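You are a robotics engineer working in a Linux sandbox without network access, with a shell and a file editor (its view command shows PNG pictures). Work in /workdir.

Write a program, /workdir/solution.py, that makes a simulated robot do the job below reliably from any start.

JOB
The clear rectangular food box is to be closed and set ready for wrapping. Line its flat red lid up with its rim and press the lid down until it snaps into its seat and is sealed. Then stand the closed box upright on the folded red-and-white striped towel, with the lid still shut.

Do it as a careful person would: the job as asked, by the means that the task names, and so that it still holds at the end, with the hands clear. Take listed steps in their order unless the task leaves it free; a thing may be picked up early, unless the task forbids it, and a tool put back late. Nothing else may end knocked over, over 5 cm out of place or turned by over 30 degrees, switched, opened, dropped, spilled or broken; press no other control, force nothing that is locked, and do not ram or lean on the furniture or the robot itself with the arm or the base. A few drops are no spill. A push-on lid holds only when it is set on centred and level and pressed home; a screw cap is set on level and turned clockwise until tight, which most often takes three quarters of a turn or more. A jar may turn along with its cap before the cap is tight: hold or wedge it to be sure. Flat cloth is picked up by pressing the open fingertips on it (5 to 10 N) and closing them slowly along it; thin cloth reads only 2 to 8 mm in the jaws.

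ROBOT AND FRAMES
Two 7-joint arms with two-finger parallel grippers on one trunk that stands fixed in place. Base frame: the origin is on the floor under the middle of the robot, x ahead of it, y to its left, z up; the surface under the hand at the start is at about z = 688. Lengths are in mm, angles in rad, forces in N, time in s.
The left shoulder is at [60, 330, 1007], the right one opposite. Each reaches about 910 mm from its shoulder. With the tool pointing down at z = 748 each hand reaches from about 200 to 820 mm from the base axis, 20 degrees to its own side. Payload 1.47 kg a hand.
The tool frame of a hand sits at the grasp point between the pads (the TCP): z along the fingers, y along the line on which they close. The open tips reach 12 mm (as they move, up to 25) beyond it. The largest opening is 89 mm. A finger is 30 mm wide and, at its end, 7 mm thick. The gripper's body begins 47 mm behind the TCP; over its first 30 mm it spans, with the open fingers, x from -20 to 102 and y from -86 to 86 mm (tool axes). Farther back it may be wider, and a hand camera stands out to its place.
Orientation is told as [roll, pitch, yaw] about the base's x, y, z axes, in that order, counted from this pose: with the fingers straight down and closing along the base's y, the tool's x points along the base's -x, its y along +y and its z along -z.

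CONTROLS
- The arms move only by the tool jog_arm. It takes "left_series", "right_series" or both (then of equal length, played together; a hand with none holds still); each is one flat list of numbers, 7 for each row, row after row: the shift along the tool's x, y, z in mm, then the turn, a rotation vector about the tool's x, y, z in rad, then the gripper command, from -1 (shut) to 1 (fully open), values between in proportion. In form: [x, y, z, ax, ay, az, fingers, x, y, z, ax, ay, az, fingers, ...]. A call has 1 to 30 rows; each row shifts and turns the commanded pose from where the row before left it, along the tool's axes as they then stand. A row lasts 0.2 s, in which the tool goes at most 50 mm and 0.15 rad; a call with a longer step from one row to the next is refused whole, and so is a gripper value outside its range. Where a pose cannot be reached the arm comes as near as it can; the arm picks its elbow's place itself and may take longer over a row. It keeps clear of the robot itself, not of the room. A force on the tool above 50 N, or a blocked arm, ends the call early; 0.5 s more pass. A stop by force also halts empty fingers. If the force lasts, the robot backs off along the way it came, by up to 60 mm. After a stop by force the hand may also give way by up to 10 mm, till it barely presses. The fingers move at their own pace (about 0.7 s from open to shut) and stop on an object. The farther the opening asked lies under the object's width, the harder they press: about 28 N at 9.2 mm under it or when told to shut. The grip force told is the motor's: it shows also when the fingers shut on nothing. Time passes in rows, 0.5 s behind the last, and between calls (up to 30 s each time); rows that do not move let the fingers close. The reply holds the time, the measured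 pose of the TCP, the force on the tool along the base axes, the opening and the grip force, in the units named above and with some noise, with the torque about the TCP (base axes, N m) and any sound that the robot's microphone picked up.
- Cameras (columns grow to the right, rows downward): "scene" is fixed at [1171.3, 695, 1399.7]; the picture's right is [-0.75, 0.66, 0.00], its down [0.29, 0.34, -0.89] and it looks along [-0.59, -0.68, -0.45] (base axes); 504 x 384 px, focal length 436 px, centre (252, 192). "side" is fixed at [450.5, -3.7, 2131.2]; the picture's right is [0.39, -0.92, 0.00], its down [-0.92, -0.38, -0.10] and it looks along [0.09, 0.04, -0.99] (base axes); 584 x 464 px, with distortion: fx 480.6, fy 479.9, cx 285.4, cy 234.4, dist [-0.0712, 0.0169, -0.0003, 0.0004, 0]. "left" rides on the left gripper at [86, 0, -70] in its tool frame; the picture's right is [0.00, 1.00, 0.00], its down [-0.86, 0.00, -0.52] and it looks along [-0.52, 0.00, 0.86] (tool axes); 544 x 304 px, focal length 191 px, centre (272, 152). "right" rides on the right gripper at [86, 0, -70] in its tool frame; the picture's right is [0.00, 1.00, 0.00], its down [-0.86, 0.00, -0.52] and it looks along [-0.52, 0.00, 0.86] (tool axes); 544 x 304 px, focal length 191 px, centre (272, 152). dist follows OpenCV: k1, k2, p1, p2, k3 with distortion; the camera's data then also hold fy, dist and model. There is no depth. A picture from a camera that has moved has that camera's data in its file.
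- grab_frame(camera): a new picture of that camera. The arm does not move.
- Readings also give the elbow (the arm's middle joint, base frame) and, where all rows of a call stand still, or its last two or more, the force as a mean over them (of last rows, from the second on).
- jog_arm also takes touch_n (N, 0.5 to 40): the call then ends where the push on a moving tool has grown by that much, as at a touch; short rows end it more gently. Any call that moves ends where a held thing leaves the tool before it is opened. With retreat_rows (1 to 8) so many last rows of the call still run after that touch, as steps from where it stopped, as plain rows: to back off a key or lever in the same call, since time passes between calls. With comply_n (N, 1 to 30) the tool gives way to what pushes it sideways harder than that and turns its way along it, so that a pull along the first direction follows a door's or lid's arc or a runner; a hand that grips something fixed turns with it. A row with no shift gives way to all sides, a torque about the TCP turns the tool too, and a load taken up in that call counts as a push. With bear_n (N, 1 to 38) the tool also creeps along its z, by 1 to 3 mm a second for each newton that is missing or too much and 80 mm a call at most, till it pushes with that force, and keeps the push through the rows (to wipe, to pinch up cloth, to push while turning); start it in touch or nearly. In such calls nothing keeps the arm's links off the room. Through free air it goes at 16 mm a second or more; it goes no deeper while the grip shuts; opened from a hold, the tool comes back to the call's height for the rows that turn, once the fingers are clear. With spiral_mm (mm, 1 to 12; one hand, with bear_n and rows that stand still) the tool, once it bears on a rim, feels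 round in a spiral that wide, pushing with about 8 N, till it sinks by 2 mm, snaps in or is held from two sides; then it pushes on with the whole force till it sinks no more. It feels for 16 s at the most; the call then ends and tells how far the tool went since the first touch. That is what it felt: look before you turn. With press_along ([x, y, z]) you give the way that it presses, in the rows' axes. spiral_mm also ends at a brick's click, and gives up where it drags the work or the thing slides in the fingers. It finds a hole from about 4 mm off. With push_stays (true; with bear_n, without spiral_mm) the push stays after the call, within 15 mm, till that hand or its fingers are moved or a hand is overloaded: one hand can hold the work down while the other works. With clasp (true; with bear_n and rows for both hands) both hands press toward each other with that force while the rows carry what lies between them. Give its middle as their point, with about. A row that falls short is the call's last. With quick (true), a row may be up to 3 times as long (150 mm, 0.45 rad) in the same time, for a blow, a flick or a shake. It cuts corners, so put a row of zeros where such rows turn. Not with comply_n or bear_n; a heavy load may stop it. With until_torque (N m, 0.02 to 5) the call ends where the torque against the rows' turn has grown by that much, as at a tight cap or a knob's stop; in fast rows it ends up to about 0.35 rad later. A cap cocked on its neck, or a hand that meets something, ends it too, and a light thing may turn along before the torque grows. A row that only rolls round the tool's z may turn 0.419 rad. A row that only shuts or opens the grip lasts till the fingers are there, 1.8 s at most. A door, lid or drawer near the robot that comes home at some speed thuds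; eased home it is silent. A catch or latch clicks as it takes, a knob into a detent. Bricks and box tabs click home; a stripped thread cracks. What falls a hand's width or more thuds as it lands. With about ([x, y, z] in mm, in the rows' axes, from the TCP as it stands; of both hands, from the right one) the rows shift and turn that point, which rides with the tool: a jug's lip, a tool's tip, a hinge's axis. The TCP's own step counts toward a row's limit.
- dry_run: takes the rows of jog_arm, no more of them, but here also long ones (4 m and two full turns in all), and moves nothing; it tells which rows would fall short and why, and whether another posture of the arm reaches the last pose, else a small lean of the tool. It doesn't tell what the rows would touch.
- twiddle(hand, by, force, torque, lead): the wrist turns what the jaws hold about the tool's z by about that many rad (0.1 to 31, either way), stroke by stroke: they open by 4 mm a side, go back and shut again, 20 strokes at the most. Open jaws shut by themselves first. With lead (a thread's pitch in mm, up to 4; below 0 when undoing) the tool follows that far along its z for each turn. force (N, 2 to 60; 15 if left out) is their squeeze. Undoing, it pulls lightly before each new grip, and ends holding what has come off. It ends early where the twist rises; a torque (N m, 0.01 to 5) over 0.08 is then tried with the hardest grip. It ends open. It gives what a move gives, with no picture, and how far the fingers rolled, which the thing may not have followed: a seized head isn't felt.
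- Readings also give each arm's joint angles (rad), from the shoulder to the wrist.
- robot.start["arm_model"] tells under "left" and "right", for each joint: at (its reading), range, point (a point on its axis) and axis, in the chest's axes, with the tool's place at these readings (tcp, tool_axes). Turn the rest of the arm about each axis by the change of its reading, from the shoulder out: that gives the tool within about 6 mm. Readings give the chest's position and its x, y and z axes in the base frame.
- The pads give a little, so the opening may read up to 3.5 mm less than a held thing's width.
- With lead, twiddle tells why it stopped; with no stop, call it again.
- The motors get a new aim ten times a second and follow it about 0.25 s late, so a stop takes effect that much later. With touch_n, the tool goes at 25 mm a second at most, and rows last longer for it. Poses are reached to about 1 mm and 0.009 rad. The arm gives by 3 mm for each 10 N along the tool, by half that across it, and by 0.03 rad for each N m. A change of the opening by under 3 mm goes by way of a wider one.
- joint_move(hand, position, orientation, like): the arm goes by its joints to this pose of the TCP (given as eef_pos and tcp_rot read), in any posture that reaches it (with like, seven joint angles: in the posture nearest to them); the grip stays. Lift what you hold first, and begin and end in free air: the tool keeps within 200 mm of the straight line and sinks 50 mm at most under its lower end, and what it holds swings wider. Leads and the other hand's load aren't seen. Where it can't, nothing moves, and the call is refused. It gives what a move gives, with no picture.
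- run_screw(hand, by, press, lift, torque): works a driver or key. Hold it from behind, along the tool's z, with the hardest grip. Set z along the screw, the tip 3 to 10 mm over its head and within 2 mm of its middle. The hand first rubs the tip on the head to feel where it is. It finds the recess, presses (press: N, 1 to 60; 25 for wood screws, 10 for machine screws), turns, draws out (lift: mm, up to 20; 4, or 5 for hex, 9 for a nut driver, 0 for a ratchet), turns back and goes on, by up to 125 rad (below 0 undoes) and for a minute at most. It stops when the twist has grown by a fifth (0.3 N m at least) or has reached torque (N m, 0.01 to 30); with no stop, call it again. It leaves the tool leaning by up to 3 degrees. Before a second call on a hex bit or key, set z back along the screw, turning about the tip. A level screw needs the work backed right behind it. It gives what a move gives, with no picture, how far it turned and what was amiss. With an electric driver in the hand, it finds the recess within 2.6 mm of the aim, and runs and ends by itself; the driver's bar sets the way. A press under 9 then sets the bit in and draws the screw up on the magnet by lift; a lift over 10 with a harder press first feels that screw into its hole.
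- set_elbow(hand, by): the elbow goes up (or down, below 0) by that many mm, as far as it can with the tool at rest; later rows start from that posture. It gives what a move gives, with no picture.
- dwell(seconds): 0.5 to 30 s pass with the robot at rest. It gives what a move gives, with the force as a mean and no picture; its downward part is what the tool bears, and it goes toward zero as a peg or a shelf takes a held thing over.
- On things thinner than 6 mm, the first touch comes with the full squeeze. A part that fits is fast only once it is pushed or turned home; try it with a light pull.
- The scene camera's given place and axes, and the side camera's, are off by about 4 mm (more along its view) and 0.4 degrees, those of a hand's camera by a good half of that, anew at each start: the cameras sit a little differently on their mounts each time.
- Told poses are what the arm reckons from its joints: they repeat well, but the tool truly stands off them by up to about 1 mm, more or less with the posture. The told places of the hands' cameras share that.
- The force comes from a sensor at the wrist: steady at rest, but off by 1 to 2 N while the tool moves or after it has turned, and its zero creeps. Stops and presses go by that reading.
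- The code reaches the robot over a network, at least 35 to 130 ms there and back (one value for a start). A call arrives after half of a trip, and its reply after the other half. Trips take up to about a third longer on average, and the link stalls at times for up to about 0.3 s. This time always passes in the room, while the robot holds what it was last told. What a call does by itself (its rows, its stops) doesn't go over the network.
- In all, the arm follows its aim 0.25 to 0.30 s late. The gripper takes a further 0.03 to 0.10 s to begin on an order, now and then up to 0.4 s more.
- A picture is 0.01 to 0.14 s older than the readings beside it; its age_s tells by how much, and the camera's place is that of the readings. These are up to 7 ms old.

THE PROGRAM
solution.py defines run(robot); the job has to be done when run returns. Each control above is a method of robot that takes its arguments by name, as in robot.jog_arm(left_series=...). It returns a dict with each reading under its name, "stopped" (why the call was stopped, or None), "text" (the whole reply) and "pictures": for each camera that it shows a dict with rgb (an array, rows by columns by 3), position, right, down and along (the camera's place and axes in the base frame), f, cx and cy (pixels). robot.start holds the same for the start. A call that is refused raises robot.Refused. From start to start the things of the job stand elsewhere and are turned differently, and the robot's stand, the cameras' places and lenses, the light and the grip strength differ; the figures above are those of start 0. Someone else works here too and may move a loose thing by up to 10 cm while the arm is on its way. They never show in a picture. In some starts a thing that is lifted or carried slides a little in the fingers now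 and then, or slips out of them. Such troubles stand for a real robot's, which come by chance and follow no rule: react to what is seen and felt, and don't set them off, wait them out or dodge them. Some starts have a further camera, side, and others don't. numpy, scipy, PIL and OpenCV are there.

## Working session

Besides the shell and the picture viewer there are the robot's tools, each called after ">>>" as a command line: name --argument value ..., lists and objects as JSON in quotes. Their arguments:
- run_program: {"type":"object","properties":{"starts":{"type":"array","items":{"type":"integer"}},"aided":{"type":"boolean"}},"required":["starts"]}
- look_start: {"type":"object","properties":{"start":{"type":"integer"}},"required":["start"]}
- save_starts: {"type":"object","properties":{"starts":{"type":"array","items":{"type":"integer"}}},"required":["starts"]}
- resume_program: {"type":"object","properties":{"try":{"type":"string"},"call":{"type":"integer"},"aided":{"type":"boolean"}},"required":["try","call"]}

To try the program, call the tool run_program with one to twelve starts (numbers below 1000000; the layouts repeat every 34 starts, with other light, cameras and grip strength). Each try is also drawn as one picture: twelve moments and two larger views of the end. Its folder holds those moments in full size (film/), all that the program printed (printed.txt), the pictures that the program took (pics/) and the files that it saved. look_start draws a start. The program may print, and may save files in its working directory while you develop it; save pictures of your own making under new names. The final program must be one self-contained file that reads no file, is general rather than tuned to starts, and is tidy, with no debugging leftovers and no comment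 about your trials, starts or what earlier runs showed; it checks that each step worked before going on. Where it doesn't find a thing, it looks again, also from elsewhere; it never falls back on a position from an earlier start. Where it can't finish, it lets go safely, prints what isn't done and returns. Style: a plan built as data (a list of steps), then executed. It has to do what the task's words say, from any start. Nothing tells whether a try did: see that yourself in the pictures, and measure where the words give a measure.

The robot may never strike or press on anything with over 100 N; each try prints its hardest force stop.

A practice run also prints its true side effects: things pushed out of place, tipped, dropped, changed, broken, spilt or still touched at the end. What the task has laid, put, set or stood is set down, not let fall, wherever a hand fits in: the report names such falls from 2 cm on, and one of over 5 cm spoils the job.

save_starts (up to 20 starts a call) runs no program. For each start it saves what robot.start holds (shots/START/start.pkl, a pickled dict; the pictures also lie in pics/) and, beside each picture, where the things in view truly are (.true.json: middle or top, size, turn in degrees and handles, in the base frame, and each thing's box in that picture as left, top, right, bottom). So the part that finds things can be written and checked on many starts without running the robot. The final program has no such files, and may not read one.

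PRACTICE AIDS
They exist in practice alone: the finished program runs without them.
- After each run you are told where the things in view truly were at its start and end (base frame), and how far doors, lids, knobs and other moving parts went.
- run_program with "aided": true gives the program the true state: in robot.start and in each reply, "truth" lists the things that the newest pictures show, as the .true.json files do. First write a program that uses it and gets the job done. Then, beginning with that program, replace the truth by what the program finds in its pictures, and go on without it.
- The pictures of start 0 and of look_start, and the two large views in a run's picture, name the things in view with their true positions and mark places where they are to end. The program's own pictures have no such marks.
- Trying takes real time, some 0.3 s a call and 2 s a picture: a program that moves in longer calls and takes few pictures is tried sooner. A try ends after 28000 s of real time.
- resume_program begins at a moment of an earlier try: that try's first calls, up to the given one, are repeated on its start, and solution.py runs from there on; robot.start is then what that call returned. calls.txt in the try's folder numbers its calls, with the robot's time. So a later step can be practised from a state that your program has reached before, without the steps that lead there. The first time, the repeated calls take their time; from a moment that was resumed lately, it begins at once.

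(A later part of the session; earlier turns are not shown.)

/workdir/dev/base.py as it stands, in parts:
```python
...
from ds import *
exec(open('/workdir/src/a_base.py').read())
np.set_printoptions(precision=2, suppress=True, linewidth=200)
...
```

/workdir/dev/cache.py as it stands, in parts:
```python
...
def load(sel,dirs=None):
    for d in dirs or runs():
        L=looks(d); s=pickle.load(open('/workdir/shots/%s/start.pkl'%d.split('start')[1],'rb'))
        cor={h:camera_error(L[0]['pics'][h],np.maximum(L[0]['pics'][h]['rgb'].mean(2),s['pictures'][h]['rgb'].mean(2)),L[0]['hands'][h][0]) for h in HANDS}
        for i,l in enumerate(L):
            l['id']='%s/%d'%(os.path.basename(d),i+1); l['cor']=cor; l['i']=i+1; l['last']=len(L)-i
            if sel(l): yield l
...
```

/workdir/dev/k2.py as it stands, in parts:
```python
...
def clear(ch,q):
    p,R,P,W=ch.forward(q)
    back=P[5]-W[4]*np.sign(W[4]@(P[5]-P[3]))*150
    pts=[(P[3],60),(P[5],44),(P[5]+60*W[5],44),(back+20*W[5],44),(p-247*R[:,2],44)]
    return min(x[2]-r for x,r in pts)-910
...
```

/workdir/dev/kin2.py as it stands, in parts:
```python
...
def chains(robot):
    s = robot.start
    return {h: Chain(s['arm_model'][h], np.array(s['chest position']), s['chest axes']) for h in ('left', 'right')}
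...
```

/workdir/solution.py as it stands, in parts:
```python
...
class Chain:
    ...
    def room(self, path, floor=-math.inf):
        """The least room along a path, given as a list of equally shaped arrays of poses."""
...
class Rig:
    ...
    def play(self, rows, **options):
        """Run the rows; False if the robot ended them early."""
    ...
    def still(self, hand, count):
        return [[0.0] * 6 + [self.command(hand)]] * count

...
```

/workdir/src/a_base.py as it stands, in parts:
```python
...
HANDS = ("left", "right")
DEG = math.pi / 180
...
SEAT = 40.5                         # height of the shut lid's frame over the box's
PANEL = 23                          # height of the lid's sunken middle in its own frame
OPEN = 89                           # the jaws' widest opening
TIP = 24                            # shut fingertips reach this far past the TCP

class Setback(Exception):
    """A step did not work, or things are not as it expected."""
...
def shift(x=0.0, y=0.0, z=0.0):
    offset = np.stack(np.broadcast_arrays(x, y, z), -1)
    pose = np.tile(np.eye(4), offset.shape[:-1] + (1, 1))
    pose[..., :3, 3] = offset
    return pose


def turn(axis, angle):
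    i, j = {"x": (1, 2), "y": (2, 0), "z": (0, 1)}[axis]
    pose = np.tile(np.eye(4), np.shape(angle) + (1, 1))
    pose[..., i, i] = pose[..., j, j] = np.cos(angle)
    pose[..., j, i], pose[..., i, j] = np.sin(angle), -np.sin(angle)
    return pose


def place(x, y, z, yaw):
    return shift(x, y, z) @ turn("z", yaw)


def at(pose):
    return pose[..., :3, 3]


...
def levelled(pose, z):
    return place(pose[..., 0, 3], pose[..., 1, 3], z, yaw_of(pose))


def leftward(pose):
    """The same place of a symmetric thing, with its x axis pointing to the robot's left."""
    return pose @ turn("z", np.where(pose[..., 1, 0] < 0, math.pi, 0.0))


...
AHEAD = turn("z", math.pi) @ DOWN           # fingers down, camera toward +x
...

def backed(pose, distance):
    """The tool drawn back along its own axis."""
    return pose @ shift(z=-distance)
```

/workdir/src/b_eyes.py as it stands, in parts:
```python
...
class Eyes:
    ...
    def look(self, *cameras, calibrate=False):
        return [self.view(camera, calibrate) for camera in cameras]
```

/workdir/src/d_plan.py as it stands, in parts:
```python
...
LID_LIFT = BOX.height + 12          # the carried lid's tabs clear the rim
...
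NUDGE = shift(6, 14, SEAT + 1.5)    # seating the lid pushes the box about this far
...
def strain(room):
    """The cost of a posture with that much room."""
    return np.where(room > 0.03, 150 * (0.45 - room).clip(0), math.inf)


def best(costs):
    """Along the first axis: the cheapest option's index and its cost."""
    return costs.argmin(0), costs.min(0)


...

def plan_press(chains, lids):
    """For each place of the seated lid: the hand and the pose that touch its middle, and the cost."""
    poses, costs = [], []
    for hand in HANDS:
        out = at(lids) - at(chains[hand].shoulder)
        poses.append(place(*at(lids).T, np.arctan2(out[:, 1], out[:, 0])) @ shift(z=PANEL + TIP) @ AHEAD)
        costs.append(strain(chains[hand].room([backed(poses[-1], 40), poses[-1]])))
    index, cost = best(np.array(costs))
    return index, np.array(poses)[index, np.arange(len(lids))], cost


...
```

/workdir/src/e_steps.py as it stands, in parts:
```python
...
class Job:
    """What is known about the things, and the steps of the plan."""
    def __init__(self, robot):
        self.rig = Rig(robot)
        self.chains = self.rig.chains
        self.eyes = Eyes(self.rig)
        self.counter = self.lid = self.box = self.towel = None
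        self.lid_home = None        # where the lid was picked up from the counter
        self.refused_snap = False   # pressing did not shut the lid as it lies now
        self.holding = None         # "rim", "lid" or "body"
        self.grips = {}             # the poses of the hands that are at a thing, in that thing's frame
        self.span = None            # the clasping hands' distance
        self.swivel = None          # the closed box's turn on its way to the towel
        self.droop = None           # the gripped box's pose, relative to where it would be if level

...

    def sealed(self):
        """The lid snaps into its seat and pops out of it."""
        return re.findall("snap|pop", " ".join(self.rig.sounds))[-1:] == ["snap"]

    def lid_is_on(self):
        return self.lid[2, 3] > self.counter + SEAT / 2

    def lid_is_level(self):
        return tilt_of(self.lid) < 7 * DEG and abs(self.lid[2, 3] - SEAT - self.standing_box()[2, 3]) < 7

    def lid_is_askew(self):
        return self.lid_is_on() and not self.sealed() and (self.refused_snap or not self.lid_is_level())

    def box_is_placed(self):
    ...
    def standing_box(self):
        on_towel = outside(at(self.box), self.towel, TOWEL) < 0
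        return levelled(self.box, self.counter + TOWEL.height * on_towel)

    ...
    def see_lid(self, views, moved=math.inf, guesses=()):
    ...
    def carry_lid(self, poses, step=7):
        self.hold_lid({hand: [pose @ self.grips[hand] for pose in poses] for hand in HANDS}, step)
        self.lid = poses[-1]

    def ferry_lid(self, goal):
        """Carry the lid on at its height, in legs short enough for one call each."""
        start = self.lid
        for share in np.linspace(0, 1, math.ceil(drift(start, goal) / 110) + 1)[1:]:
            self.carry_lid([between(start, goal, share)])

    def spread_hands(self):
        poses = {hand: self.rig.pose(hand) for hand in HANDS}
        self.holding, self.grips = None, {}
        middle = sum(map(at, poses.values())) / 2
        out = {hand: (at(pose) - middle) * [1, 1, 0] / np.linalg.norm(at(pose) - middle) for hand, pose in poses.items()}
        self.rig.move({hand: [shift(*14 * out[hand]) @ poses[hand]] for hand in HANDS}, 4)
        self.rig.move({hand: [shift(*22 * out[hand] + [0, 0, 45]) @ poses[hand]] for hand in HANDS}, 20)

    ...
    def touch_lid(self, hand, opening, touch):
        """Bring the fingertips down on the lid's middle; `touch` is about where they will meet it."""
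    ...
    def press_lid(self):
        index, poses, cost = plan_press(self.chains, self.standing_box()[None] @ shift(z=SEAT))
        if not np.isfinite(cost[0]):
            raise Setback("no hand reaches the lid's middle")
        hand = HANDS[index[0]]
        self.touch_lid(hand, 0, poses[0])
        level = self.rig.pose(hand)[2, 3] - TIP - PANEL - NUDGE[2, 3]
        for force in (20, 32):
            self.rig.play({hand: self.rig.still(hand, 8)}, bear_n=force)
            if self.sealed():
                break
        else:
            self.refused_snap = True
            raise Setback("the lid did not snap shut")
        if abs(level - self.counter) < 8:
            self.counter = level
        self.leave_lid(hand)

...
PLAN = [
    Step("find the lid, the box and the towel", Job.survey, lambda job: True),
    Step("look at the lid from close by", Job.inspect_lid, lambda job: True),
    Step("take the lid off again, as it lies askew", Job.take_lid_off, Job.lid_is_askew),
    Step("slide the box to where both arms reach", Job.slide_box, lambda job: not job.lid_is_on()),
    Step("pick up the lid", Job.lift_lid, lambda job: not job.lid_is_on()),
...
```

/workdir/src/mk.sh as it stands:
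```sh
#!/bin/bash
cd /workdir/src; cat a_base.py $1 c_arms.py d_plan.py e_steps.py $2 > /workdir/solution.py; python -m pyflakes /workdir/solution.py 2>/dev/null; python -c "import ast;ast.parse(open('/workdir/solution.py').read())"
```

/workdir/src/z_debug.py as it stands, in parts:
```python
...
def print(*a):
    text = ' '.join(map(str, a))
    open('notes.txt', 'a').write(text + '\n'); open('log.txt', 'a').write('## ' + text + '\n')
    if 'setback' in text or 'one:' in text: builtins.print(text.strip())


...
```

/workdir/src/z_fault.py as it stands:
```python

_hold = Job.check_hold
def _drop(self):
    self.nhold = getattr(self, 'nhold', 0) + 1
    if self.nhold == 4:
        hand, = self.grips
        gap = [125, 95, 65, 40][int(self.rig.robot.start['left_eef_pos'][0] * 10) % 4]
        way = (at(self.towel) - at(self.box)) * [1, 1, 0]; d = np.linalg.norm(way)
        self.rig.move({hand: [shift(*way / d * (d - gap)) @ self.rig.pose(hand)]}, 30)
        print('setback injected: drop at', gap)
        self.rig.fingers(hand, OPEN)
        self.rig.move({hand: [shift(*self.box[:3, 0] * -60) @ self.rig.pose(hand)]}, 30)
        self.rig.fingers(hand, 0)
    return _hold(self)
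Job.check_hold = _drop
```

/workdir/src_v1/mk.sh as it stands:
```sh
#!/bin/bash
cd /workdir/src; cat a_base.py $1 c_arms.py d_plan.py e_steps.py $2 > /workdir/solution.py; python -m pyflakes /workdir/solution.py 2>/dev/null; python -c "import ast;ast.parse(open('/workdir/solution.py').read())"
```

>>> run_program --starts '[1,11,6,9]' --aided true

```text
start 1: the program ran to its end; ended at 266 s after 186 calls; force stops 0; side effects: none; picture: runs/032_start1/film.png
truly, at the start (base frame, mm): food box middle [739.0, -186.0, 940.0], turned -30.0 degrees; folded tea towel middle [755.0, 133.0, 918.0], turned 100.0 degrees; lid middle [516.0, -21.0, 928.0], turned -135.0 degrees
truly, at the end (base frame, mm): food box middle [760.0, 179.0, 957.0], turned -94.0 degrees; folded tea towel middle [755.0, 133.0, 918.0], turned 100.0 degrees
truly, parts that move: wide unit top drawer slides from 0 (shut) to 420 (open) mm: 0 at the start, 0 to 0 on the way, 0 at the end
setback injected: drop at 125
setback: the lid has popped open
setback: no hand reaches the lid's middle
setback: no hand reaches the lid's middle
setback: no hand reaches the lid's middle
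setback: no hand reaches the lid's middle
setback: no hand reaches the lid's middle
setback: no hand reaches the lid's middle
setback: no hand reaches the lid's middle
setback: no hand reaches the lid's middle
setback: no hand reaches the lid's middle
Not done: press the lid home; draw the closed box to where it can be gripped; pick up the closed box; stand the box on the towel; clear the hands and check the result

start 11: the program ran to its end; ended at 150 s after 116 calls; force stops 0; side effects: none; picture: runs/032_start11/film.png
truly, at the start (base frame, mm): food box middle [607.0, 325.0, 940.0], turned 145.0 degrees; folded tea towel middle [378.0, 633.0, 918.0], turned 109.0 degrees; tumbler middle [585.0, 515.0, 956.0], turned -90.0 degrees; lid middle [330.0, 300.0, 928.0], turned -90.0 degrees; mug middle [588.0, 625.0, 965.0], turned -150.0 degrees; measuring jug middle [625.0, 785.0, 982.0], turned -130.0 degrees; cereal bowl middle [740.0, 610.0, 944.0], turned -90.0 degrees
truly, at the end (base frame, mm): food box middle [380.0, 633.0, 957.0], turned 94.0 degrees; folded tea towel middle [378.0, 633.0, 918.0], turned 110.0 degrees; spray head middle [720.0, -447.0, 1159.0], slid to -0.0 (shut 0.0, open 70.0); lid middle [380.0, 633.0, 986.0], turned -86.0 degrees; tumbler middle [585.0, 515.0, 956.0], turned -90.0 degrees
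truly, parts that move: spray boost button slides from 0 (shut) to 2 (open) mm: -0 at the start, -0 to -0 on the way, -0 at the end; spray head slides from 0 (shut) to 70 (open) mm: -0 at the start, -0 to -0 on the way, -0 at the end; wide unit top drawer slides from 0 (shut) to 420 (open) mm: 0 at the start, 0 to 0 on the way, 0 at the end; dial turns from 0 (shut) to 355 (open) degrees: 0 at the start, 0 to 0 on the way, 0 at the end; kettle switch turns from 0 (shut) to 14 (open) degrees: 0 at the start, 0 to 0 on the way, 0 at the end
setback injected: drop at 125
Done: the closed box stands on the towel.

start 6: the program ran to its end; ended at 333 s after 240 calls; force stops 0; side effects: none; picture: runs/032_start6/film.png
truly, at the start (base frame, mm): food box middle [812.0, -278.0, 940.0], turned 50.0 degrees; folded tea towel middle [763.0, 180.0, 918.0], turned -58.0 degrees; lid middle [516.0, -21.0, 928.0], turned -135.0 degrees
truly, at the end (base frame, mm): food box middle [764.0, 175.0, 957.0], turned 118.0 degrees; folded tea towel middle [763.0, 180.0, 918.0], turned -58.0 degrees
truly, parts that move: wide unit top drawer slides from 0 (shut) to 420 (open) mm: 0 at the start, 0 to 0 on the way, 0 at the end; dial turns from 0 (shut) to 355 (open) degrees: 0 at the start, 0 to 0 on the way, 0 at the end
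setback: the box is 82 mm from where it was
setback injected: drop at 95
setback: the box does not stand shut and upright in the middle of the towel
setback: no hand reaches the lid's middle
setback: no hand reaches the lid's middle
setback: no hand reaches the lid's middle
setback: no hand reaches the lid's middle
setback: no hand reaches the lid's middle
setback: no hand reaches the lid's middle
setback: no hand reaches the lid's middle
setback: no hand reaches the lid's middle
Not done: press the lid home; draw the closed box to where it can be gripped; pick up the closed box; stand the box on the towel; clear the hands and check the result

start 9: the program ran to its end; ended at 261 s after 189 calls; force stops 0; side effects: none; picture: runs/032_start9/film.png
truly, at the start (base frame, mm): food box middle [718.0, -268.0, 940.0], turned 21.0 degrees; folded tea towel middle [725.0, 91.0, 918.0], turned -69.0 degrees; spray head middle [264.0, -825.0, 1159.0], slid to -0.0 (shut 0.0, open 70.0); tap spout middle [357.0, -920.0, 1256.0], turned to -0.0 degrees (shut 0.0, open 75.0); lid middle [516.0, -21.0, 928.0], turned -135.0 degrees; steel pot middle [278.0, -659.0, 764.0], turned -135.0 degrees; mug middle [410.0, -645.0, 772.0], turned -94.0 degrees; tap lever middle [361.0, -1034.0, 1049.0], turned to 0.0 degrees (shut 0.0, open 32.0); soap pump middle [693.0, -762.0, 1092.0], slid to -0.0 (shut 0.0, open 13.0); tap temperature knob middle [366.0, -1029.0, 991.0], turned to -0.0 degrees (shut -45.0, open 45.0); mug middle [492.0, -700.0, 772.0], turned -37.0 degrees; wooden cup middle [355.0, -553.0, 751.0], turned -115.0 degrees; mug middle [425.0, -497.0, 772.0], turned -16.0 degrees; tall cut glass middle [531.0, -616.0, 785.0], turned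 -123.0 degrees
truly, at the end (base frame, mm): food box middle [789.0, 198.0, 950.0], turned 124.0 degrees; folded tea towel middle [725.0, 89.0, 918.0], turned -70.0 degrees
truly, parts that move: spray head slides from 0 (shut) to 70 (open) mm: -0 at the start, -0 to -0 on the way, -0 at the end; tap spout turns from 0 (shut) to 75 (open) degrees: -0 at the start, -0 to -0 on the way, -0 at the end; tap lever turns from 0 (shut) to 32 (open) degrees: 0 at the start, 0 to 0 on the way, 0 at the end; soap pump slides from 0 (shut) to 13 (open) mm: -0 at the start, -0 to -0 on the way, -0 at the end; tap temperature knob turns from -45 (shut) to 45 (open) degrees: -0 at the start, -0 to -0 on the way, -0 at the end; wide unit top drawer slides from 0 (shut) to 420 (open) mm: 0 at the start, 0 to 0 on the way, 0 at the end; dial turns from 0 (shut) to 355 (open) degrees: 0 at the start, 0 to 0 on the way, 0 at the end
setback injected: drop at 40
setback: the lid has popped open
setback: the two hands do not reach both the lid and the box
setback: the two hands do not reach both the lid and the box
setback: the two hands do not reach both the lid and the box
setback: the two hands do not reach both the lid and the box
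setback: the two hands do not reach both the lid and the box
setback: the two hands do not reach both the lid and the box
setback: the two hands do not reach both the lid and the box
setback: the two hands do not reach both the lid and the box
setback: the two hands do not reach both the lid and the box
Not done: take the lid off again, as it lies askew; slide the box to where both arms reach; pick up the lid; line the lid up with the rim; press the lid home; draw the closed box to where it can be gripped; pick up the closed box; stand the box on the towel; clear the hands and check the result
```

```bash
cd /workdir; cat > dev/t16.py <<'E'
import glob, pickle, numpy as np
for r in sorted(glob.glob('runs/029_*')+glob.glob('runs/030_*')+glob.glob('runs/032_*')):
    cs=[]
    for f in sorted(glob.glob(r+'/**/see*.pkl', recursive=True)):
        c=pickle.load(open(f,'rb'))['job']['counter']
        if c is not None and (not cs or abs(cs[-1]-c)>1e-6): cs.append(c)
    print(r, np.round(cs,1))
E
python dev/t16.py; grep -n "pop\|snap" runs/032_start*/log.txt | head -20; ls runs/032_start6 | head -30
```

```text
runs/029_start0 [910.4 910.7 910.4 910.  909.5 910.5]
runs/029_start13 [914.3 911.6 911.5 911.1 910.8 910.3]
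runs/029_start3 [914.4 913.  910.4 909.8 909.4 912.7 910.2 909.8 909.2 910.2 909.6 909.1
 910.5]
runs/030_start35 [911.1 911.1 910.9 910.1 909.7 910.8 910.6 910.1 909.8 910.8]
runs/030_start36 [909.9 911.5 909.7 909.3 908.8 909.3]
runs/030_start37 [912.7 911.4 912.  911.9 910.5 910.  910.3 910.6]
runs/030_start38 [909.7 913.  910.6 910.2 909.9 910.1]
runs/030_start39 [912.  910.8 910.8 910.1 910.  910. ]
runs/030_start40 [909.3 909.7 909.5 911.1 910.1 909.5 909.1 910.5]
runs/030_start41 [912.1 910.9 912.1 911.  910.6 910.2 909.2 910.8]
runs/030_start42 [909.6 913.2 910.6 910.4 910.  910.4]
runs/030_start43 [912.2 912.8 912.1 911.6 911.7 913.5 912.1 911.6 911.9 910.7]
runs/030_start44 [913.1 912.8 911.2 910.9 910.3 910.6]
runs/030_start45 [911.3 913.5 911.9 913.5 911.  910.5 910.3 910.5]
runs/030_start46 [908.8 911.2 910.1 910.  909.7 910.5]
runs/032_start1 [911.1 911.3 910.3 909.8 909.7 909.8]
runs/032_start11 [910.6 911.8 910.4 910.1 909.9 910.3]
runs/032_start6 [907.2 909.4 908.5 908.  908.  909.3 908.7 908.5 908.3 910.5]
runs/032_start9 [911.6 911.4 911.1 910.4 910.  911. ]
runs/032_start1/log.txt:177:      | heard: snap
runs/032_start1/log.txt:268:      | heard: pop
runs/032_start1/log.txt:269:##           setback: the lid has popped open
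runs/032_start11/log.txt:173:      | heard: snap
runs/032_start11/log.txt:288:      | heard: pop
runs/032_start11/log.txt:293:      | heard: snap
runs/032_start6/log.txt:316:      | heard: snap
runs/032_start6/log.txt:431:      | heard: pop
runs/032_start9/log.txt:181:      | heard: snap
runs/032_start9/log.txt:275:      | heard: pop
runs/032_start9/log.txt:276:##           setback: the lid has popped open
calls.txt
film
film.png
log.txt
notes.txt
pics
printed.txt
see001.pkl
see002.pkl
see003.pkl
see004.pkl
see005.pkl
see006.pkl
see007.pkl
see008.pkl
see009.pkl
see010.pkl
see011.pkl
see012.pkl
see013.pkl
see014.pkl
see015.pkl
see016.pkl
see017.pkl
see018.pkl
see019.pkl
see020.pkl
see021.pkl
see022.pkl
see023.pkl
```

View /workdir/runs/032_start9/film.png

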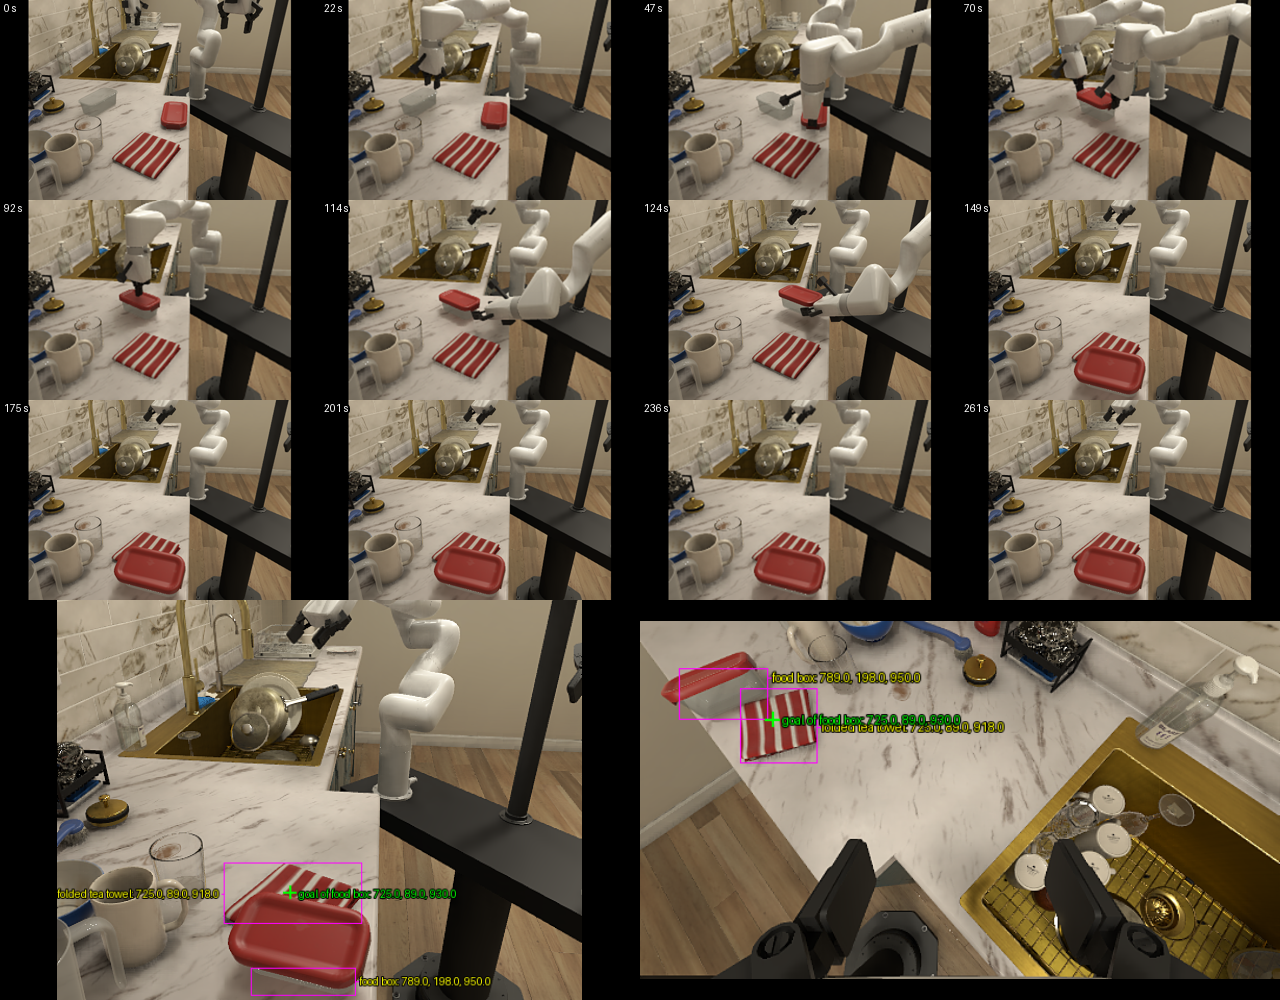

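```bash
cd /workdir; sed -n 372,440p runs/032_start6/log.txt | grep -v "truth \[\]" | cut -c1-260
```

```text
##             lid   at [ 663.8 -198.3  978.8] yaw 102.9 tilt 3.5 q [0.92]  ERR [ 1.1 -0.4 -1.7] yaw -0.1 (tilt 3.0)
118 grab left
119 grab right
120 grab scene
121 grab side
##           look 29 ('left', 'right', 'scene', 'side') t 189.5 [78.1, 0.0] 
##             towel at [756.  176.  908.3] yaw 32.7 tilt 0.0 q [1.98 1.89]  ERR [-7.  -4.  -1.2] yaw 0.7 (tilt 0.0)
122 t=192.3 jog_arm stand_box>move {'left_series': 5}
      left  p [561.8, -32.2, 970.8] r [0.1, 66.7, 102.9] F [0.3, 0.2, -1.5] T [-0.01, 0.02, -0.04] w 77.6 g 26 q [0.35, 0.25, 0.07, 2.05, 1.65, 0.82, -2.19]
      truth [('food b', [575.0, -89.0, 975.0], 103.0, 7), ('lid', [576.0, -92.0, 1003.0], -77.0, 7)]
123 grab left
##           look 30 ('left',) t 192.3 [77.6, 0.0] 
##             lid   at [575.7 -89.7 983.2] yaw 102.9 tilt 6.5 q [1.]  ERR [ 0.1  0.3 -1.5] yaw -0.1 (tilt 7.0)
124 grab left
125 grab right
126 grab scene
127 grab side
##           look 31 ('left', 'right', 'scene', 'side') t 192.3 [77.6, 0.0] 
##             towel at [764.  176.  908.3] yaw 32.7 tilt 0.0 q [2.3  2.29]  ERR [ 1.  -4.  -1.2] yaw 0.7 (tilt 0.0)
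128 t=195.1 jog_arm stand_box>move {'left_series': 6}
      left  p [649.0, 96.6, 976.0] r [0.2, 66.7, 110.7] F [0.6, -0.1, -1.6] T [0.0, 0.03, -0.09] w 77.6 g 26 q [0.18, 0.33, -0.06, 1.92, 1.54, 0.96, -2.14]
      truth [('food b', [669.0, 43.0, 980.0], 111.0, 7), ('lid', [671.0, 40.0, 1008.0], -69.0, 7)]
129 t=197.3 jog_arm stand_box>_drop>move {'left_series': 8}
      left  p [781.3, 280.8, 975.6] r [0.2, 66.8, 110.7] F [0.0, -0.3, -0.9] T [0.1, 0.03, 0.0] w 77.6 g 26 q [-0.13, 0.82, -0.15, 1.18, 1.35, 1.35, -1.94]
      truth [('food b', [802.0, 227.0, 979.0], 111.0, 7), ('lid', [803.0, 224.0, 1008.0], -69.0, 7)]
## setback injected: drop at 95
130 t=198.5 jog_arm stand_box>_drop>fingers {'left_series': 2}
      left  p [781.2, 281.2, 975.7] r [0.3, 66.8, 110.9] F [0.0, 0.2, -0.5] T [-0.02, 0.0, -0.02] w 88.8 g 0 q [-0.13, 0.82, -0.15, 1.18, 1.35, 1.35, -1.94]
      truth [('food b', [801.0, 232.0, 965.0], 110.0, 7), ('lid', [802.0, 228.0, 994.0], -70.0, 7)]
131 t=199.9 jog_arm stand_box>_drop>move {'left_series': 3}
      left  p [768.4, 339.7, 983.3] r [0.1, 66.8, 110.7] F [0.0, 0.2, -0.3] T [0.0, 0.0, -0.01] w 88.8 g 0 q [-0.2, 0.83, -0.21, 1.15, 1.35, 1.46, -1.95]
      truth [('food b', [786.0, 283.0, 968.0], 107.0, 9), ('lid', [788.0, 278.0, 997.0], -73.0, 9)]
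132 t=201.3 jog_arm stand_box>_drop>fingers {'left_series': 2}
      left  p [768.5, 339.5, 982.2] r [0.1, 66.7, 110.8] F [0.3, -0.2, -0.2] T [-0.02, -0.01, -0.02] w 80.4 g 27 q [-0.2, 0.83, -0.21, 1.15, 1.35, 1.46, -1.95]
      truth [('food b', [788.0, 278.0, 967.0], 107.0, 8), ('lid', [790.0, 274.0, 996.0], -73.0, 8)]
133 grab left
##           look 32 ('left',) t 201.3 [80.4, 0.0] 
##             lid   at [789.6 276.  976.3] yaw -73.4 tilt 8.8 q [0.93]  ERR [ 0.7 -0.5 -1.5] yaw -0.4 (tilt 8.0)
134 grab left
135 grab right
136 grab scene
137 grab side
##           look 33 ('left', 'right', 'scene', 'side') t 201.3 [80.4, 0.0] 
##             towel at [764.  184.  908.3] yaw 32.7 tilt 0.0 q [1.86 1.81]  ERR [ 1.   4.  -1.2] yaw 0.7 (tilt 0.0)
138 t=203.9 jog_arm stand_box>move {'left_series': 4}
      left  p [730.1, 234.5, 997.4] r [0.5, 66.7, 122.5] F [0.2, -0.2, -1.5] T [0.02, 0.01, -0.01] w 80.4 g 26 q [0.03, 0.45, -0.16, 1.71, 1.49, 1.03, -2.02]
      truth [('food b', [761.0, 178.0, 982.0], 118.0, 9), ('lid', [764.0, 175.0, 1011.0], -62.0, 9)]
139 grab left
##           look 34 ('left',) t 203.9 [80.4, 0.0] 
##             lid   at [762.8 176.9 991.4] yaw -61.9 tilt 8.8 q [0.95]  ERR [ 0.6 -0.3 -1.3] yaw 0.1 (tilt 9.0)
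140 grab left
141 grab right
142 grab scene
143 grab side
##           look 35 ('left', 'right', 'scene', 'side') t 203.9 [80.4, 0.0] 
##             towel at [764.  176.  908.3] yaw 32.7 tilt 0.0 q [1.37 1.37]  ERR [ 1.  -4.  -1.2] yaw 0.7 (tilt 0.0)
144 t=209.8 jog_arm stand_box>lower_box>feel {'left_series': 30, 'touch_n': 8}
      left  p [731.4, 234.4, 965.0] r [-0.5, 67.0, 121.6] F [-0.2, 0.4, 1.5] T [-0.02, -0.11, 0.03] w 80.4 g 26 q [0.01, 0.5, -0.14, 1.72, 1.54, 1.02, -2.1]
      truth [('food b', [764.0, 175.0, 957.0], 118.0, 0), ('lid', [765.0, 175.0, 988.0], -62.0, 1)]
      | heard: pop
      | stopped in row 22 (left hand): the force on the tool changed by as much as was asked; the commanded pose now lies on the row's line, as far along as the tool got
145 t=211.0 jog_arm stand_box>lower_box>fingers {'left_series': 2}
      left  p [730.9, 234.2, 964.9] r [0.4, 66.8, 122.4] F [0.0, -0.1, -0.1] T [0.02, 0.0, 0.01] w 88.8 g 0 q [0.02, 0.5, -0.14, 1.72, 1.53, 1.02, -2.09]
      truth [('food b', [764.0, 175.0, 957.0], 118.0, 0), ('lid', [764.0, 175.0, 987.0], -62.0, 0)]
146 t=213.0 jog_arm stand_box>lower_box>move {'left_series': 7}
      left  p [707.7, 278.7, 965.9] r [0.4, 66.8, 122.5] F [0.2, 0.0, 0.3] T [0.04, 0.04, -0.02] w 88.8 g 0 q [-0.05, 0.44, -0.17, 1.79, 1.5, 1.1, -2.13]
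      truth [('food b', [764.0, 175.0, 957.0], 118.0, 0), ('lid', [764.0, 175.0, 987.0], -62.0, 0)]
147 t=214.3 jog_arm stand_box>lower_box>move {'left_series': 3}
      left  p [703.1, 285.7, 1010.3] r [0.4, 66.7, 122.5] F [0.1, 0.0, 0.0] T [0.0, 0.0, 0.0] w 88.8 g 0 q [-0.05, 0.37, -0.18, 1.78, 1.44, 1.12, -2.04]
```

```bash
cd /workdir; python - <<'E'
import re
def sub(path, old, new):
    s=open(path).read(); assert s.count(old)==1, (path, old, s.count(old)); open(path,'w').write(s.replace(old,new))
sub('src/d_plan.py', '''def plan_press(chains, lids):
    """For each place of the seated lid: the hand and the pose that touch its middle, and the cost."""
    poses, costs = [], []
    for hand in HANDS:
        out = at(lids) - at(chains[hand].shoulder)
        poses.append(place(*at(lids).T, np.arctan2(out[:, 1], out[:, 0])) @ shift(z=PANEL + TIP) @ AHEAD)
        costs.append(strain(chains[hand].room([backed(poses[-1], 40), poses[-1]])))
    index, cost = best(np.array(costs))
    return index, np.array(poses)[index, np.arange(len(lids))], cost
''', '''def plan_press(chains, lids, leans=(0,)):
    """For each place of the seated lid: the hand and the pose that touch its middle, and the cost."""
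    middles = at(lids @ shift(z=PANEL))
    hands, poses, costs = [], [], []
    for hand, lean in itertools.product(HANDS, leans):
        out = middles - at(chains[hand].shoulder)
        pose = place(*middles.T, np.arctan2(out[:, 1], out[:, 0])) @ fingertips(lean * DEG)
        hands.append(hand)
        poses.append(pose)
        costs.append(strain(chains[hand].room([shift(z=50) @ pose, pose])) + 4 * lean)
    index, cost = best(np.array(costs))
    return np.array(hands)[index], np.array(poses)[index, np.arange(len(lids))], cost
''')
sub('src/a_base.py', '''def backed(pose, distance):''', '''def fingertips(lean):
    """Shut fingers that stand on a level face; if they lean, on the edge away from the camera."""
    return AHEAD @ turn("y", lean) @ shift(FINGER / 2 * np.sign(lean), 0, -TIP)


def backed(pose, distance):''')
sub('src/a_base.py', '''TIP = 24 ''', '''FINGER = 30                         # a finger's width
TIP = 24 ''')
sub('src/e_steps.py', '''    def sealed(self):
        """The lid snaps into its seat and pops out of it."""
        return re.findall("snap|pop", " ".join(self.rig.sounds))[-1:] == ["snap"]
''', '''    def lid_sounds(self):
        """The lid snaps into its seat and pops out of it."""
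        return re.findall("snap|pop", " ".join(self.rig.sounds))

    def sealed(self):
        return self.lid_sounds()[-1:] == ["snap"]
''')
sub('src/e_steps.py', '''        return self.lid_is_on() and not self.sealed() and (self.refused_snap or not self.lid_is_level())
''', '''        in_line = self.lid_is_level() or "pop" in self.lid_sounds()
        return self.lid_is_on() and not self.sealed() and (self.refused_snap or not in_line)
''')
sub('src/e_steps.py', '''        self.refused_snap = False
        self.see_lid(''', '''        self.refused_snap = False
        self.rig.sounds.clear()
        self.see_lid(''')
sub('src/e_steps.py', '''        index, poses, cost = plan_press(self.chains, self.standing_box()[None] @ shift(z=SEAT))
        if not np.isfinite(cost[0]):
            raise Setback("no hand reaches the lid's middle")
        hand = HANDS[index[0]]
        self.touch_lid(hand, 0, poses[0])
        level = self.rig.pose(hand)[2, 3] - TIP - PANEL - NUDGE[2, 3]
        for force in (20, 32):
            self.rig.play({hand: self.rig.still(hand, 8)}, bear_n=force)
''', '''        hand, touch, cost = (part[0] for part in plan_press(self.chains, self.lid[None], (0, 20, 35, 50)))
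        if not np.isfinite(cost):
            raise Setback("no hand reaches the lid's middle")
        hand, expected = str(hand), self.lid[2, 3]
        self.touch_lid(hand, 0, touch)
        level = expected + self.rig.pose(hand)[2, 3] - touch[2, 3] - NUDGE[2, 3]
        for force in (20, 32):
            self.rig.play({hand: self.rig.still(hand, 8)}, bear_n=force, press_along=(-touch[2, :3]).tolist())
''')
sub('src/e_steps.py', "if abs(level - self.counter) < 8:\n            self.counter = level", "if abs(level - self.counter) < 4:\n            self.counter = level")
E
src/mk.sh b_eyes.py "z_debug.py z_fault.py"; grep -n "plan_press" solution.py
```

```text
636:def plan_press(chains, lids, leans=(0,)):
716:    for part in (lambda some: plan_press(chains, closed[some] @ shift(z=SEAT)),
1136:        hand, touch, cost = (part[0] for part in plan_press(self.chains, self.lid[None], (0, 20, 35, 50)))
```

>>> run_program --starts '[1,6,9]' --aided true

```text
start 1: the program ran to its end; ended at 213 s after 166 calls; force stops 0; side effects: none; picture: runs/033_start1/film.png
truly, at the start (base frame, mm): food box middle [739.0, -186.0, 940.0], turned -30.0 degrees; folded tea towel middle [755.0, 133.0, 918.0], turned 100.0 degrees; lid middle [516.0, -21.0, 928.0], turned -135.0 degrees
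truly, at the end (base frame, mm): food box middle [756.0, 135.0, 957.0], turned -73.0 degrees; folded tea towel middle [755.0, 133.0, 918.0], turned 100.0 degrees
truly, parts that move: wide unit top drawer slides from 0 (shut) to 420 (open) mm: 0 at the start, 0 to 0 on the way, 0 at the end
setback injected: drop at 125
setback: the box is not in the jaws
Done: the closed box stands on the towel.

start 6: the program ran to its end; ended at 278 s after 196 calls; force stops 0; side effects: none; picture: runs/033_start6/film.png
truly, at the start (base frame, mm): food box middle [812.0, -278.0, 940.0], turned 50.0 degrees; folded tea towel middle [763.0, 180.0, 918.0], turned -58.0 degrees; lid middle [516.0, -21.0, 928.0], turned -135.0 degrees
truly, at the end (base frame, mm): food box middle [767.0, 179.0, 957.0], turned 125.0 degrees; folded tea towel middle [763.0, 180.0, 918.0], turned -58.0 degrees
truly, parts that move: wide unit top drawer slides from 0 (shut) to 420 (open) mm: 0 at the start, 0 to 0 on the way, 0 at the end; dial turns from 0 (shut) to 355 (open) degrees: 0 at the start, 0 to 0 on the way, 0 at the end; kettle switch turns from 0 (shut) to 14 (open) degrees: 0 at the start, 0 to 0 on the way, 0 at the end
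setback: the box is not to be seen
setback injected: drop at 95
setback: the box does not stand shut and upright in the middle of the towel
Done: the closed box stands on the towel.

start 9: the program ran to its end; ended at 186 s after 135 calls; force stops 0; side effects: none; picture: runs/033_start9/film.png
truly, at the start (base frame, mm): food box middle [718.0, -268.0, 940.0], turned 21.0 degrees; folded tea towel middle [725.0, 91.0, 918.0], turned -69.0 degrees; spray head middle [264.0, -825.0, 1159.0], slid to -0.0 (shut 0.0, open 70.0); tap spout middle [357.0, -920.0, 1256.0], turned to -0.0 degrees (shut 0.0, open 75.0); lid middle [516.0, -21.0, 928.0], turned -135.0 degrees; steel pot middle [278.0, -659.0, 764.0], turned -135.0 degrees; mug middle [410.0, -645.0, 772.0], turned -94.0 degrees; tap lever middle [361.0, -1034.0, 1049.0], turned to 0.0 degrees (shut 0.0, open 32.0); soap pump middle [693.0, -762.0, 1092.0], slid to -0.0 (shut 0.0, open 13.0); tap temperature knob middle [366.0, -1029.0, 991.0], turned to -0.0 degrees (shut -45.0, open 45.0); mug middle [492.0, -700.0, 772.0], turned -37.0 degrees; wooden cup middle [355.0, -553.0, 751.0], turned -115.0 degrees; mug middle [425.0, -497.0, 772.0], turned -16.0 degrees; tall cut glass middle [531.0, -616.0, 785.0], turned -123.0 degrees
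truly, at the end (base frame, mm): food box middle [724.0, 97.0, 957.0], turned 117.0 degrees; folded tea towel middle [725.0, 91.0, 918.0], turned -69.0 degrees
truly, parts that move: spray head slides from 0 (shut) to 70 (open) mm: -0 at the start, -0 to -0 on the way, -0 at the end; tap spout turns from 0 (shut) to 75 (open) degrees: -0 at the start, -0 to -0 on the way, -0 at the end; tap lever turns from 0 (shut) to 32 (open) degrees: 0 at the start, 0 to 0 on the way, 0 at the end; soap pump slides from 0 (shut) to 13 (open) mm: -0 at the start, -0 to -0 on the way, -0 at the end; tap temperature knob turns from -45 (shut) to 45 (open) degrees: -0 at the start, -0 to -0 on the way, -0 at the end; wide unit top drawer slides from 0 (shut) to 420 (open) mm: 0 at the start, 0 to 0 on the way, 0 at the end
setback: the box is not to be seen
setback injected: drop at 40
Done: the closed box stands on the towel.
```

```bash
cd /workdir; for s in 1 6 9; do echo == $s; grep -n "heard\|setback\|press_lid" runs/033_start$s/log.txt | cut -c1-200; done; grep -B12 -A8 "not to be seen" runs/033_start6/notes.txt | cut -c1-200;  grep -B12 -A8 "not to be seen" runs/033_start9/notes.txt | cut -c1-200
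```

```text
== 1
176:55 t=98.8 jog_arm press_lid>touch_lid>travel>move {'right_series': 6}
182:57 t=100.2 jog_arm press_lid>touch_lid>move {'right_series': 2}
185:58 t=103.2 jog_arm press_lid>touch_lid>feel {'right_series': 16, 'touch_n': 2}
189:59 t=105.5 jog_arm press_lid {'right_series': 8, 'bear_n': 20, 'press_along': [-0.0, -0.0, 1.0]}
192:      | heard: snap
193:60 t=106.7 jog_arm press_lid>leave_lid>move {'right_series': 3}
196:61 t=107.6 jog_arm press_lid>leave_lid>move {'right_series': 1}
276:## setback injected: drop at 125
286:      | heard: pop
287:##           setback: the box is not in the jaws
295:      | heard: snap
== 6
121:##           setback: the box is not to be seen
332:104 t=174.2 jog_arm press_lid>touch_lid>travel>move {'right_series': 6}
338:106 t=175.6 jog_arm press_lid>touch_lid>move {'right_series': 2}
341:107 t=178.3 jog_arm press_lid>touch_lid>feel {'right_series': 16, 'touch_n': 2}
345:108 t=180.5 jog_arm press_lid {'right_series': 8, 'bear_n': 20, 'press_along': [-0.0, -0.0, 1.0]}
348:      | heard: snap
349:109 t=181.7 jog_arm press_lid>leave_lid>move {'right_series': 3}
352:110 t=182.7 jog_arm press_lid>leave_lid>move {'right_series': 1}
429:## setback injected: drop at 95
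463:      | heard: pop
508:##           setback: the box does not stand shut and upright in the middle of the towel
530:179 t=256.1 jog_arm press_lid>touch_lid>travel>move {'left_series': 6}
536:181 t=258.1 jog_arm press_lid>touch_lid>move {'left_series': 2}
539:182 t=260.9 jog_arm press_lid>touch_lid>feel {'left_series': 17, 'touch_n': 2}
543:183 t=263.1 jog_arm press_lid {'left_series': 8, 'bear_n': 20, 'press_along': [-0.3420201433256687, -0.0, 0.9396926207859084]}
546:      | heard: snap
547:184 t=264.5 jog_arm press_lid>leave_lid>move {'left_series': 3}
550:185 t=265.5 jog_arm press_lid>leave_lid>move {'left_series': 2}
== 9
44:##           setback: the box is not to be seen
217:69 t=118.0 jog_arm press_lid>touch_lid>travel>move {'right_series': 6}
223:71 t=119.2 jog_arm press_lid>touch_lid>move {'right_series': 2}
226:72 t=122.2 jog_arm press_lid>touch_lid>feel {'right_series': 17, 'touch_n': 2}
230:73 t=124.4 jog_arm press_lid {'right_series': 8, 'bear_n': 20, 'press_along': [-0.0, -0.0, 1.0]}
233:      | heard: snap
234:74 t=125.6 jog_arm press_lid>leave_lid>move {'right_series': 3}
237:75 t=126.4 jog_arm press_lid>leave_lid>move {'right_series': 1}
314:## setback injected: drop at 40
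348:      | heard: pop
353:      | heard: snap
          look 7 ('right',) t 38.2 [88.8, 88.8] 
            box   at [ 639.  -126.9  909.8] yaw 100.2 tilt 0.0 q 1.0  ERR [0.  0.1 0.3] yaw 0.2 (tilt 0.0)
  38.2 s  pick up the lid
          look 8 ('left', 'right') t 45.6 [0.0, 0.0] 
            lid   at [515.6 -19.3 909.1] yaw 44.9 tilt 1.1 q [1. 1.]  ERR [-0.1  1.4 -0.4] yaw -0.1 (tilt 0.0)
          look 9 ('left', 'right') t 48.2 [0.0, 0.0] 
            lid   at [515.7 -19.6 908.3] yaw 45.0 tilt 0.6 q [1. 1.]  ERR [-0.2  1.3 -1.2] yaw -0.0 (tilt 0.0)
          look 10 ('left', 'right') t 50.5 [0.0, 0.0] 
            lid   at [515.7 -19.4 908.5] yaw 45.0 tilt 0.3 q [0.91 0.94]  ERR [-0.3  1.5 -1. ] yaw -0.0 (tilt 0.0)
  56.6 s  line the lid up with the rim
          look 11 ('left', 'right') t 64.1 [0.0, 0.0] 
            box   at [ 637.7 -136.5  908.5] yaw 99.4 tilt 0.0 q 0.06  ERR [60.7 19.5 -1. ] yaw -0.6 (tilt 0.0)
          setback: the box is not to be seen
  90.7 s  find the lid, the box and the towel
          look 12 ('left', 'right') t 92.5 [88.8, 88.8] {'left': array([ 1.92,  0.87, -1.82]), 'right': array([ 1.3 ,  0.95, -0.3 ])}
          look 13 ('scene', 'side') t 92.5 [88.8, 88.8] 
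            lid   at [515.5 -19.5 908.4] yaw 44.3 tilt 0.5 q [1. 1. 1. 1.]  ERR [ 0.5  0.4 -1.1] yaw -0.7 (tilt 0.0)
            box   at [ 577.  -155.5  908.4] yaw 100.0 tilt 0.0 q 1.77  ERR [-0.   0.5 -1.1] yaw 0.0 (tilt 0.0)
            towel at [764.  176.  908.5] yaw 32.7 tilt 0.0 q [3.01 3.01]  ERR [ 1. -4. -1.] yaw 0.7 (tilt 0.0)
  92.5 s  look at the lid from close by
          look 14 ('right',) t 98.4 [88.8, 88.8] 
            box   at [ 716.9 -267.5  911.5] yaw 21.5 tilt 0.0 q 1.86  ERR [-1.1  0.5  2. ] yaw 0.5 (tilt 0.0)
            towel at [724.   96.  911.6] yaw 16.4 tilt 0.0 q [2.85 0.  ]  ERR [-1.   5.   2.1] yaw -4.6 (tilt 0.0)
   5.5 s  look at the lid from close by
          look 3 ('right',) t 12.9 [88.9, 88.9] 
            lid   at [516.4 -21.4 911.3] yaw 45.2 tilt 0.1 q [1.]  ERR [ 0.4 -0.4  1.8] yaw 0.2 (tilt 0.0)
  12.9 s  slide the box to where both arms reach
          look 4 ('right',) t 16.1 [88.9, 88.9] 
            box   at [ 718.3 -268.3  911.2] yaw 21.4 tilt 0.0 q 1.0  ERR [ 0.3 -0.3  1.7] yaw 0.4 (tilt 0.0)
          look 5 ('right',) t 21.5 [88.9, 39.9] 
            box   at [ 718.3 -268.8  911. ] yaw 21.3 tilt 0.0 q 0.68  ERR [ 0.3 -0.8  1.5] yaw 0.3 (tilt 0.0)
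          look 6 ('right',) t 25.0 [88.9, 39.9] 
            box   at [ 803.7 -257.1  911.1] yaw 20.8 tilt 0.0 q 0.34  ERR [1.7 0.9 1.6] yaw -0.2 (tilt 0.0)
          setback: the box is not to be seen
  31.8 s  find the lid, the box and the towel
          look 7 ('left', 'right') t 33.6 [88.9, 88.9] {'left': array([ 1.8,  0.2, -1.4]), 'right': array([-1.58, -0.86,  1.  ])}
          look 8 ('scene', 'side') t 33.6 [88.9, 88.9] 
            lid   at [516.1 -20.  911.1] yaw 44.7 tilt 0.5 q [1. 1. 1. 1.]  ERR [0.1 0.8 1.6] yaw -0.3 (tilt 0.0)
            box   at [ 800.8 -258.3  911. ] yaw 19.9 tilt 0.0 q 1.86  ERR [-1.2 -0.3  1.5] yaw -1.1 (tilt 0.0)
            towel at [724.   96.  911.1] yaw 16.4 tilt 0.0 q [2.91 2.89]  ERR [-1.   5.   1.6] yaw -4.6 (tilt 0.0)
  33.6 s  look at the lid from close by
          look 9 ('right',) t 41.5 [88.9, 88.9] 
```

```bash
cd /workdir; cat > src/z_fault2.py <<'E'

_seat = Job.seat_lid
def _misseat(self):
    if getattr(self, 'missed', False):
        return _seat(self)
    self.missed = True
    k = int(self.rig.robot.start['left_eef_pos'][0] * 10) % 4
    dx, dy, yaw, z = [(12, 0, 0, 55), (0, 10, 0, 52), (8, 8, 6, 56), (0, 0, 8, 53)][k]
    box = levelled(leftward(self.box), self.lid_home[2, 3])
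    self.ferry_lid(box @ shift(dx, dy, LID_LIFT) @ turn("z", yaw * DEG))
    print('setback injected: misseat', k)
    try:
        self.carry_lid([box @ shift(dx, dy, z + 4) @ turn("z", yaw * DEG)], 2)
    except Setback as e:
        print('setback (inj)', e)
    self.spread_hands()
    self.see_lid(self.eyes.look(*HANDS))
    if self.lid_is_askew() or not self.lid_is_on():
        raise Setback("the lid does not lie level on the rim")
PLAN[5] = PLAN[5]._replace(action=_misseat)
E
src/mk.sh b_eyes.py "z_debug.py z_fault2.py"; python - <<'E'
import pickle,glob
for s in range(20):
    try: print(s, int(pickle.load(open(f'/workdir/shots/{s}/start.pkl','rb'))['left_eef_pos'][0]*10)%4, end='; ')
    except Exception as e: pass
E
```

```text
0 0; 1 0; 2 0; 3 2; 4 2; 5 2; 6 1; 7 0; 8 2; 9 3; 10 0; 11 0; 12 2; 13 1; 14 3; 15 2; 16 0; 17 1; 18 2; 19 0; 
```

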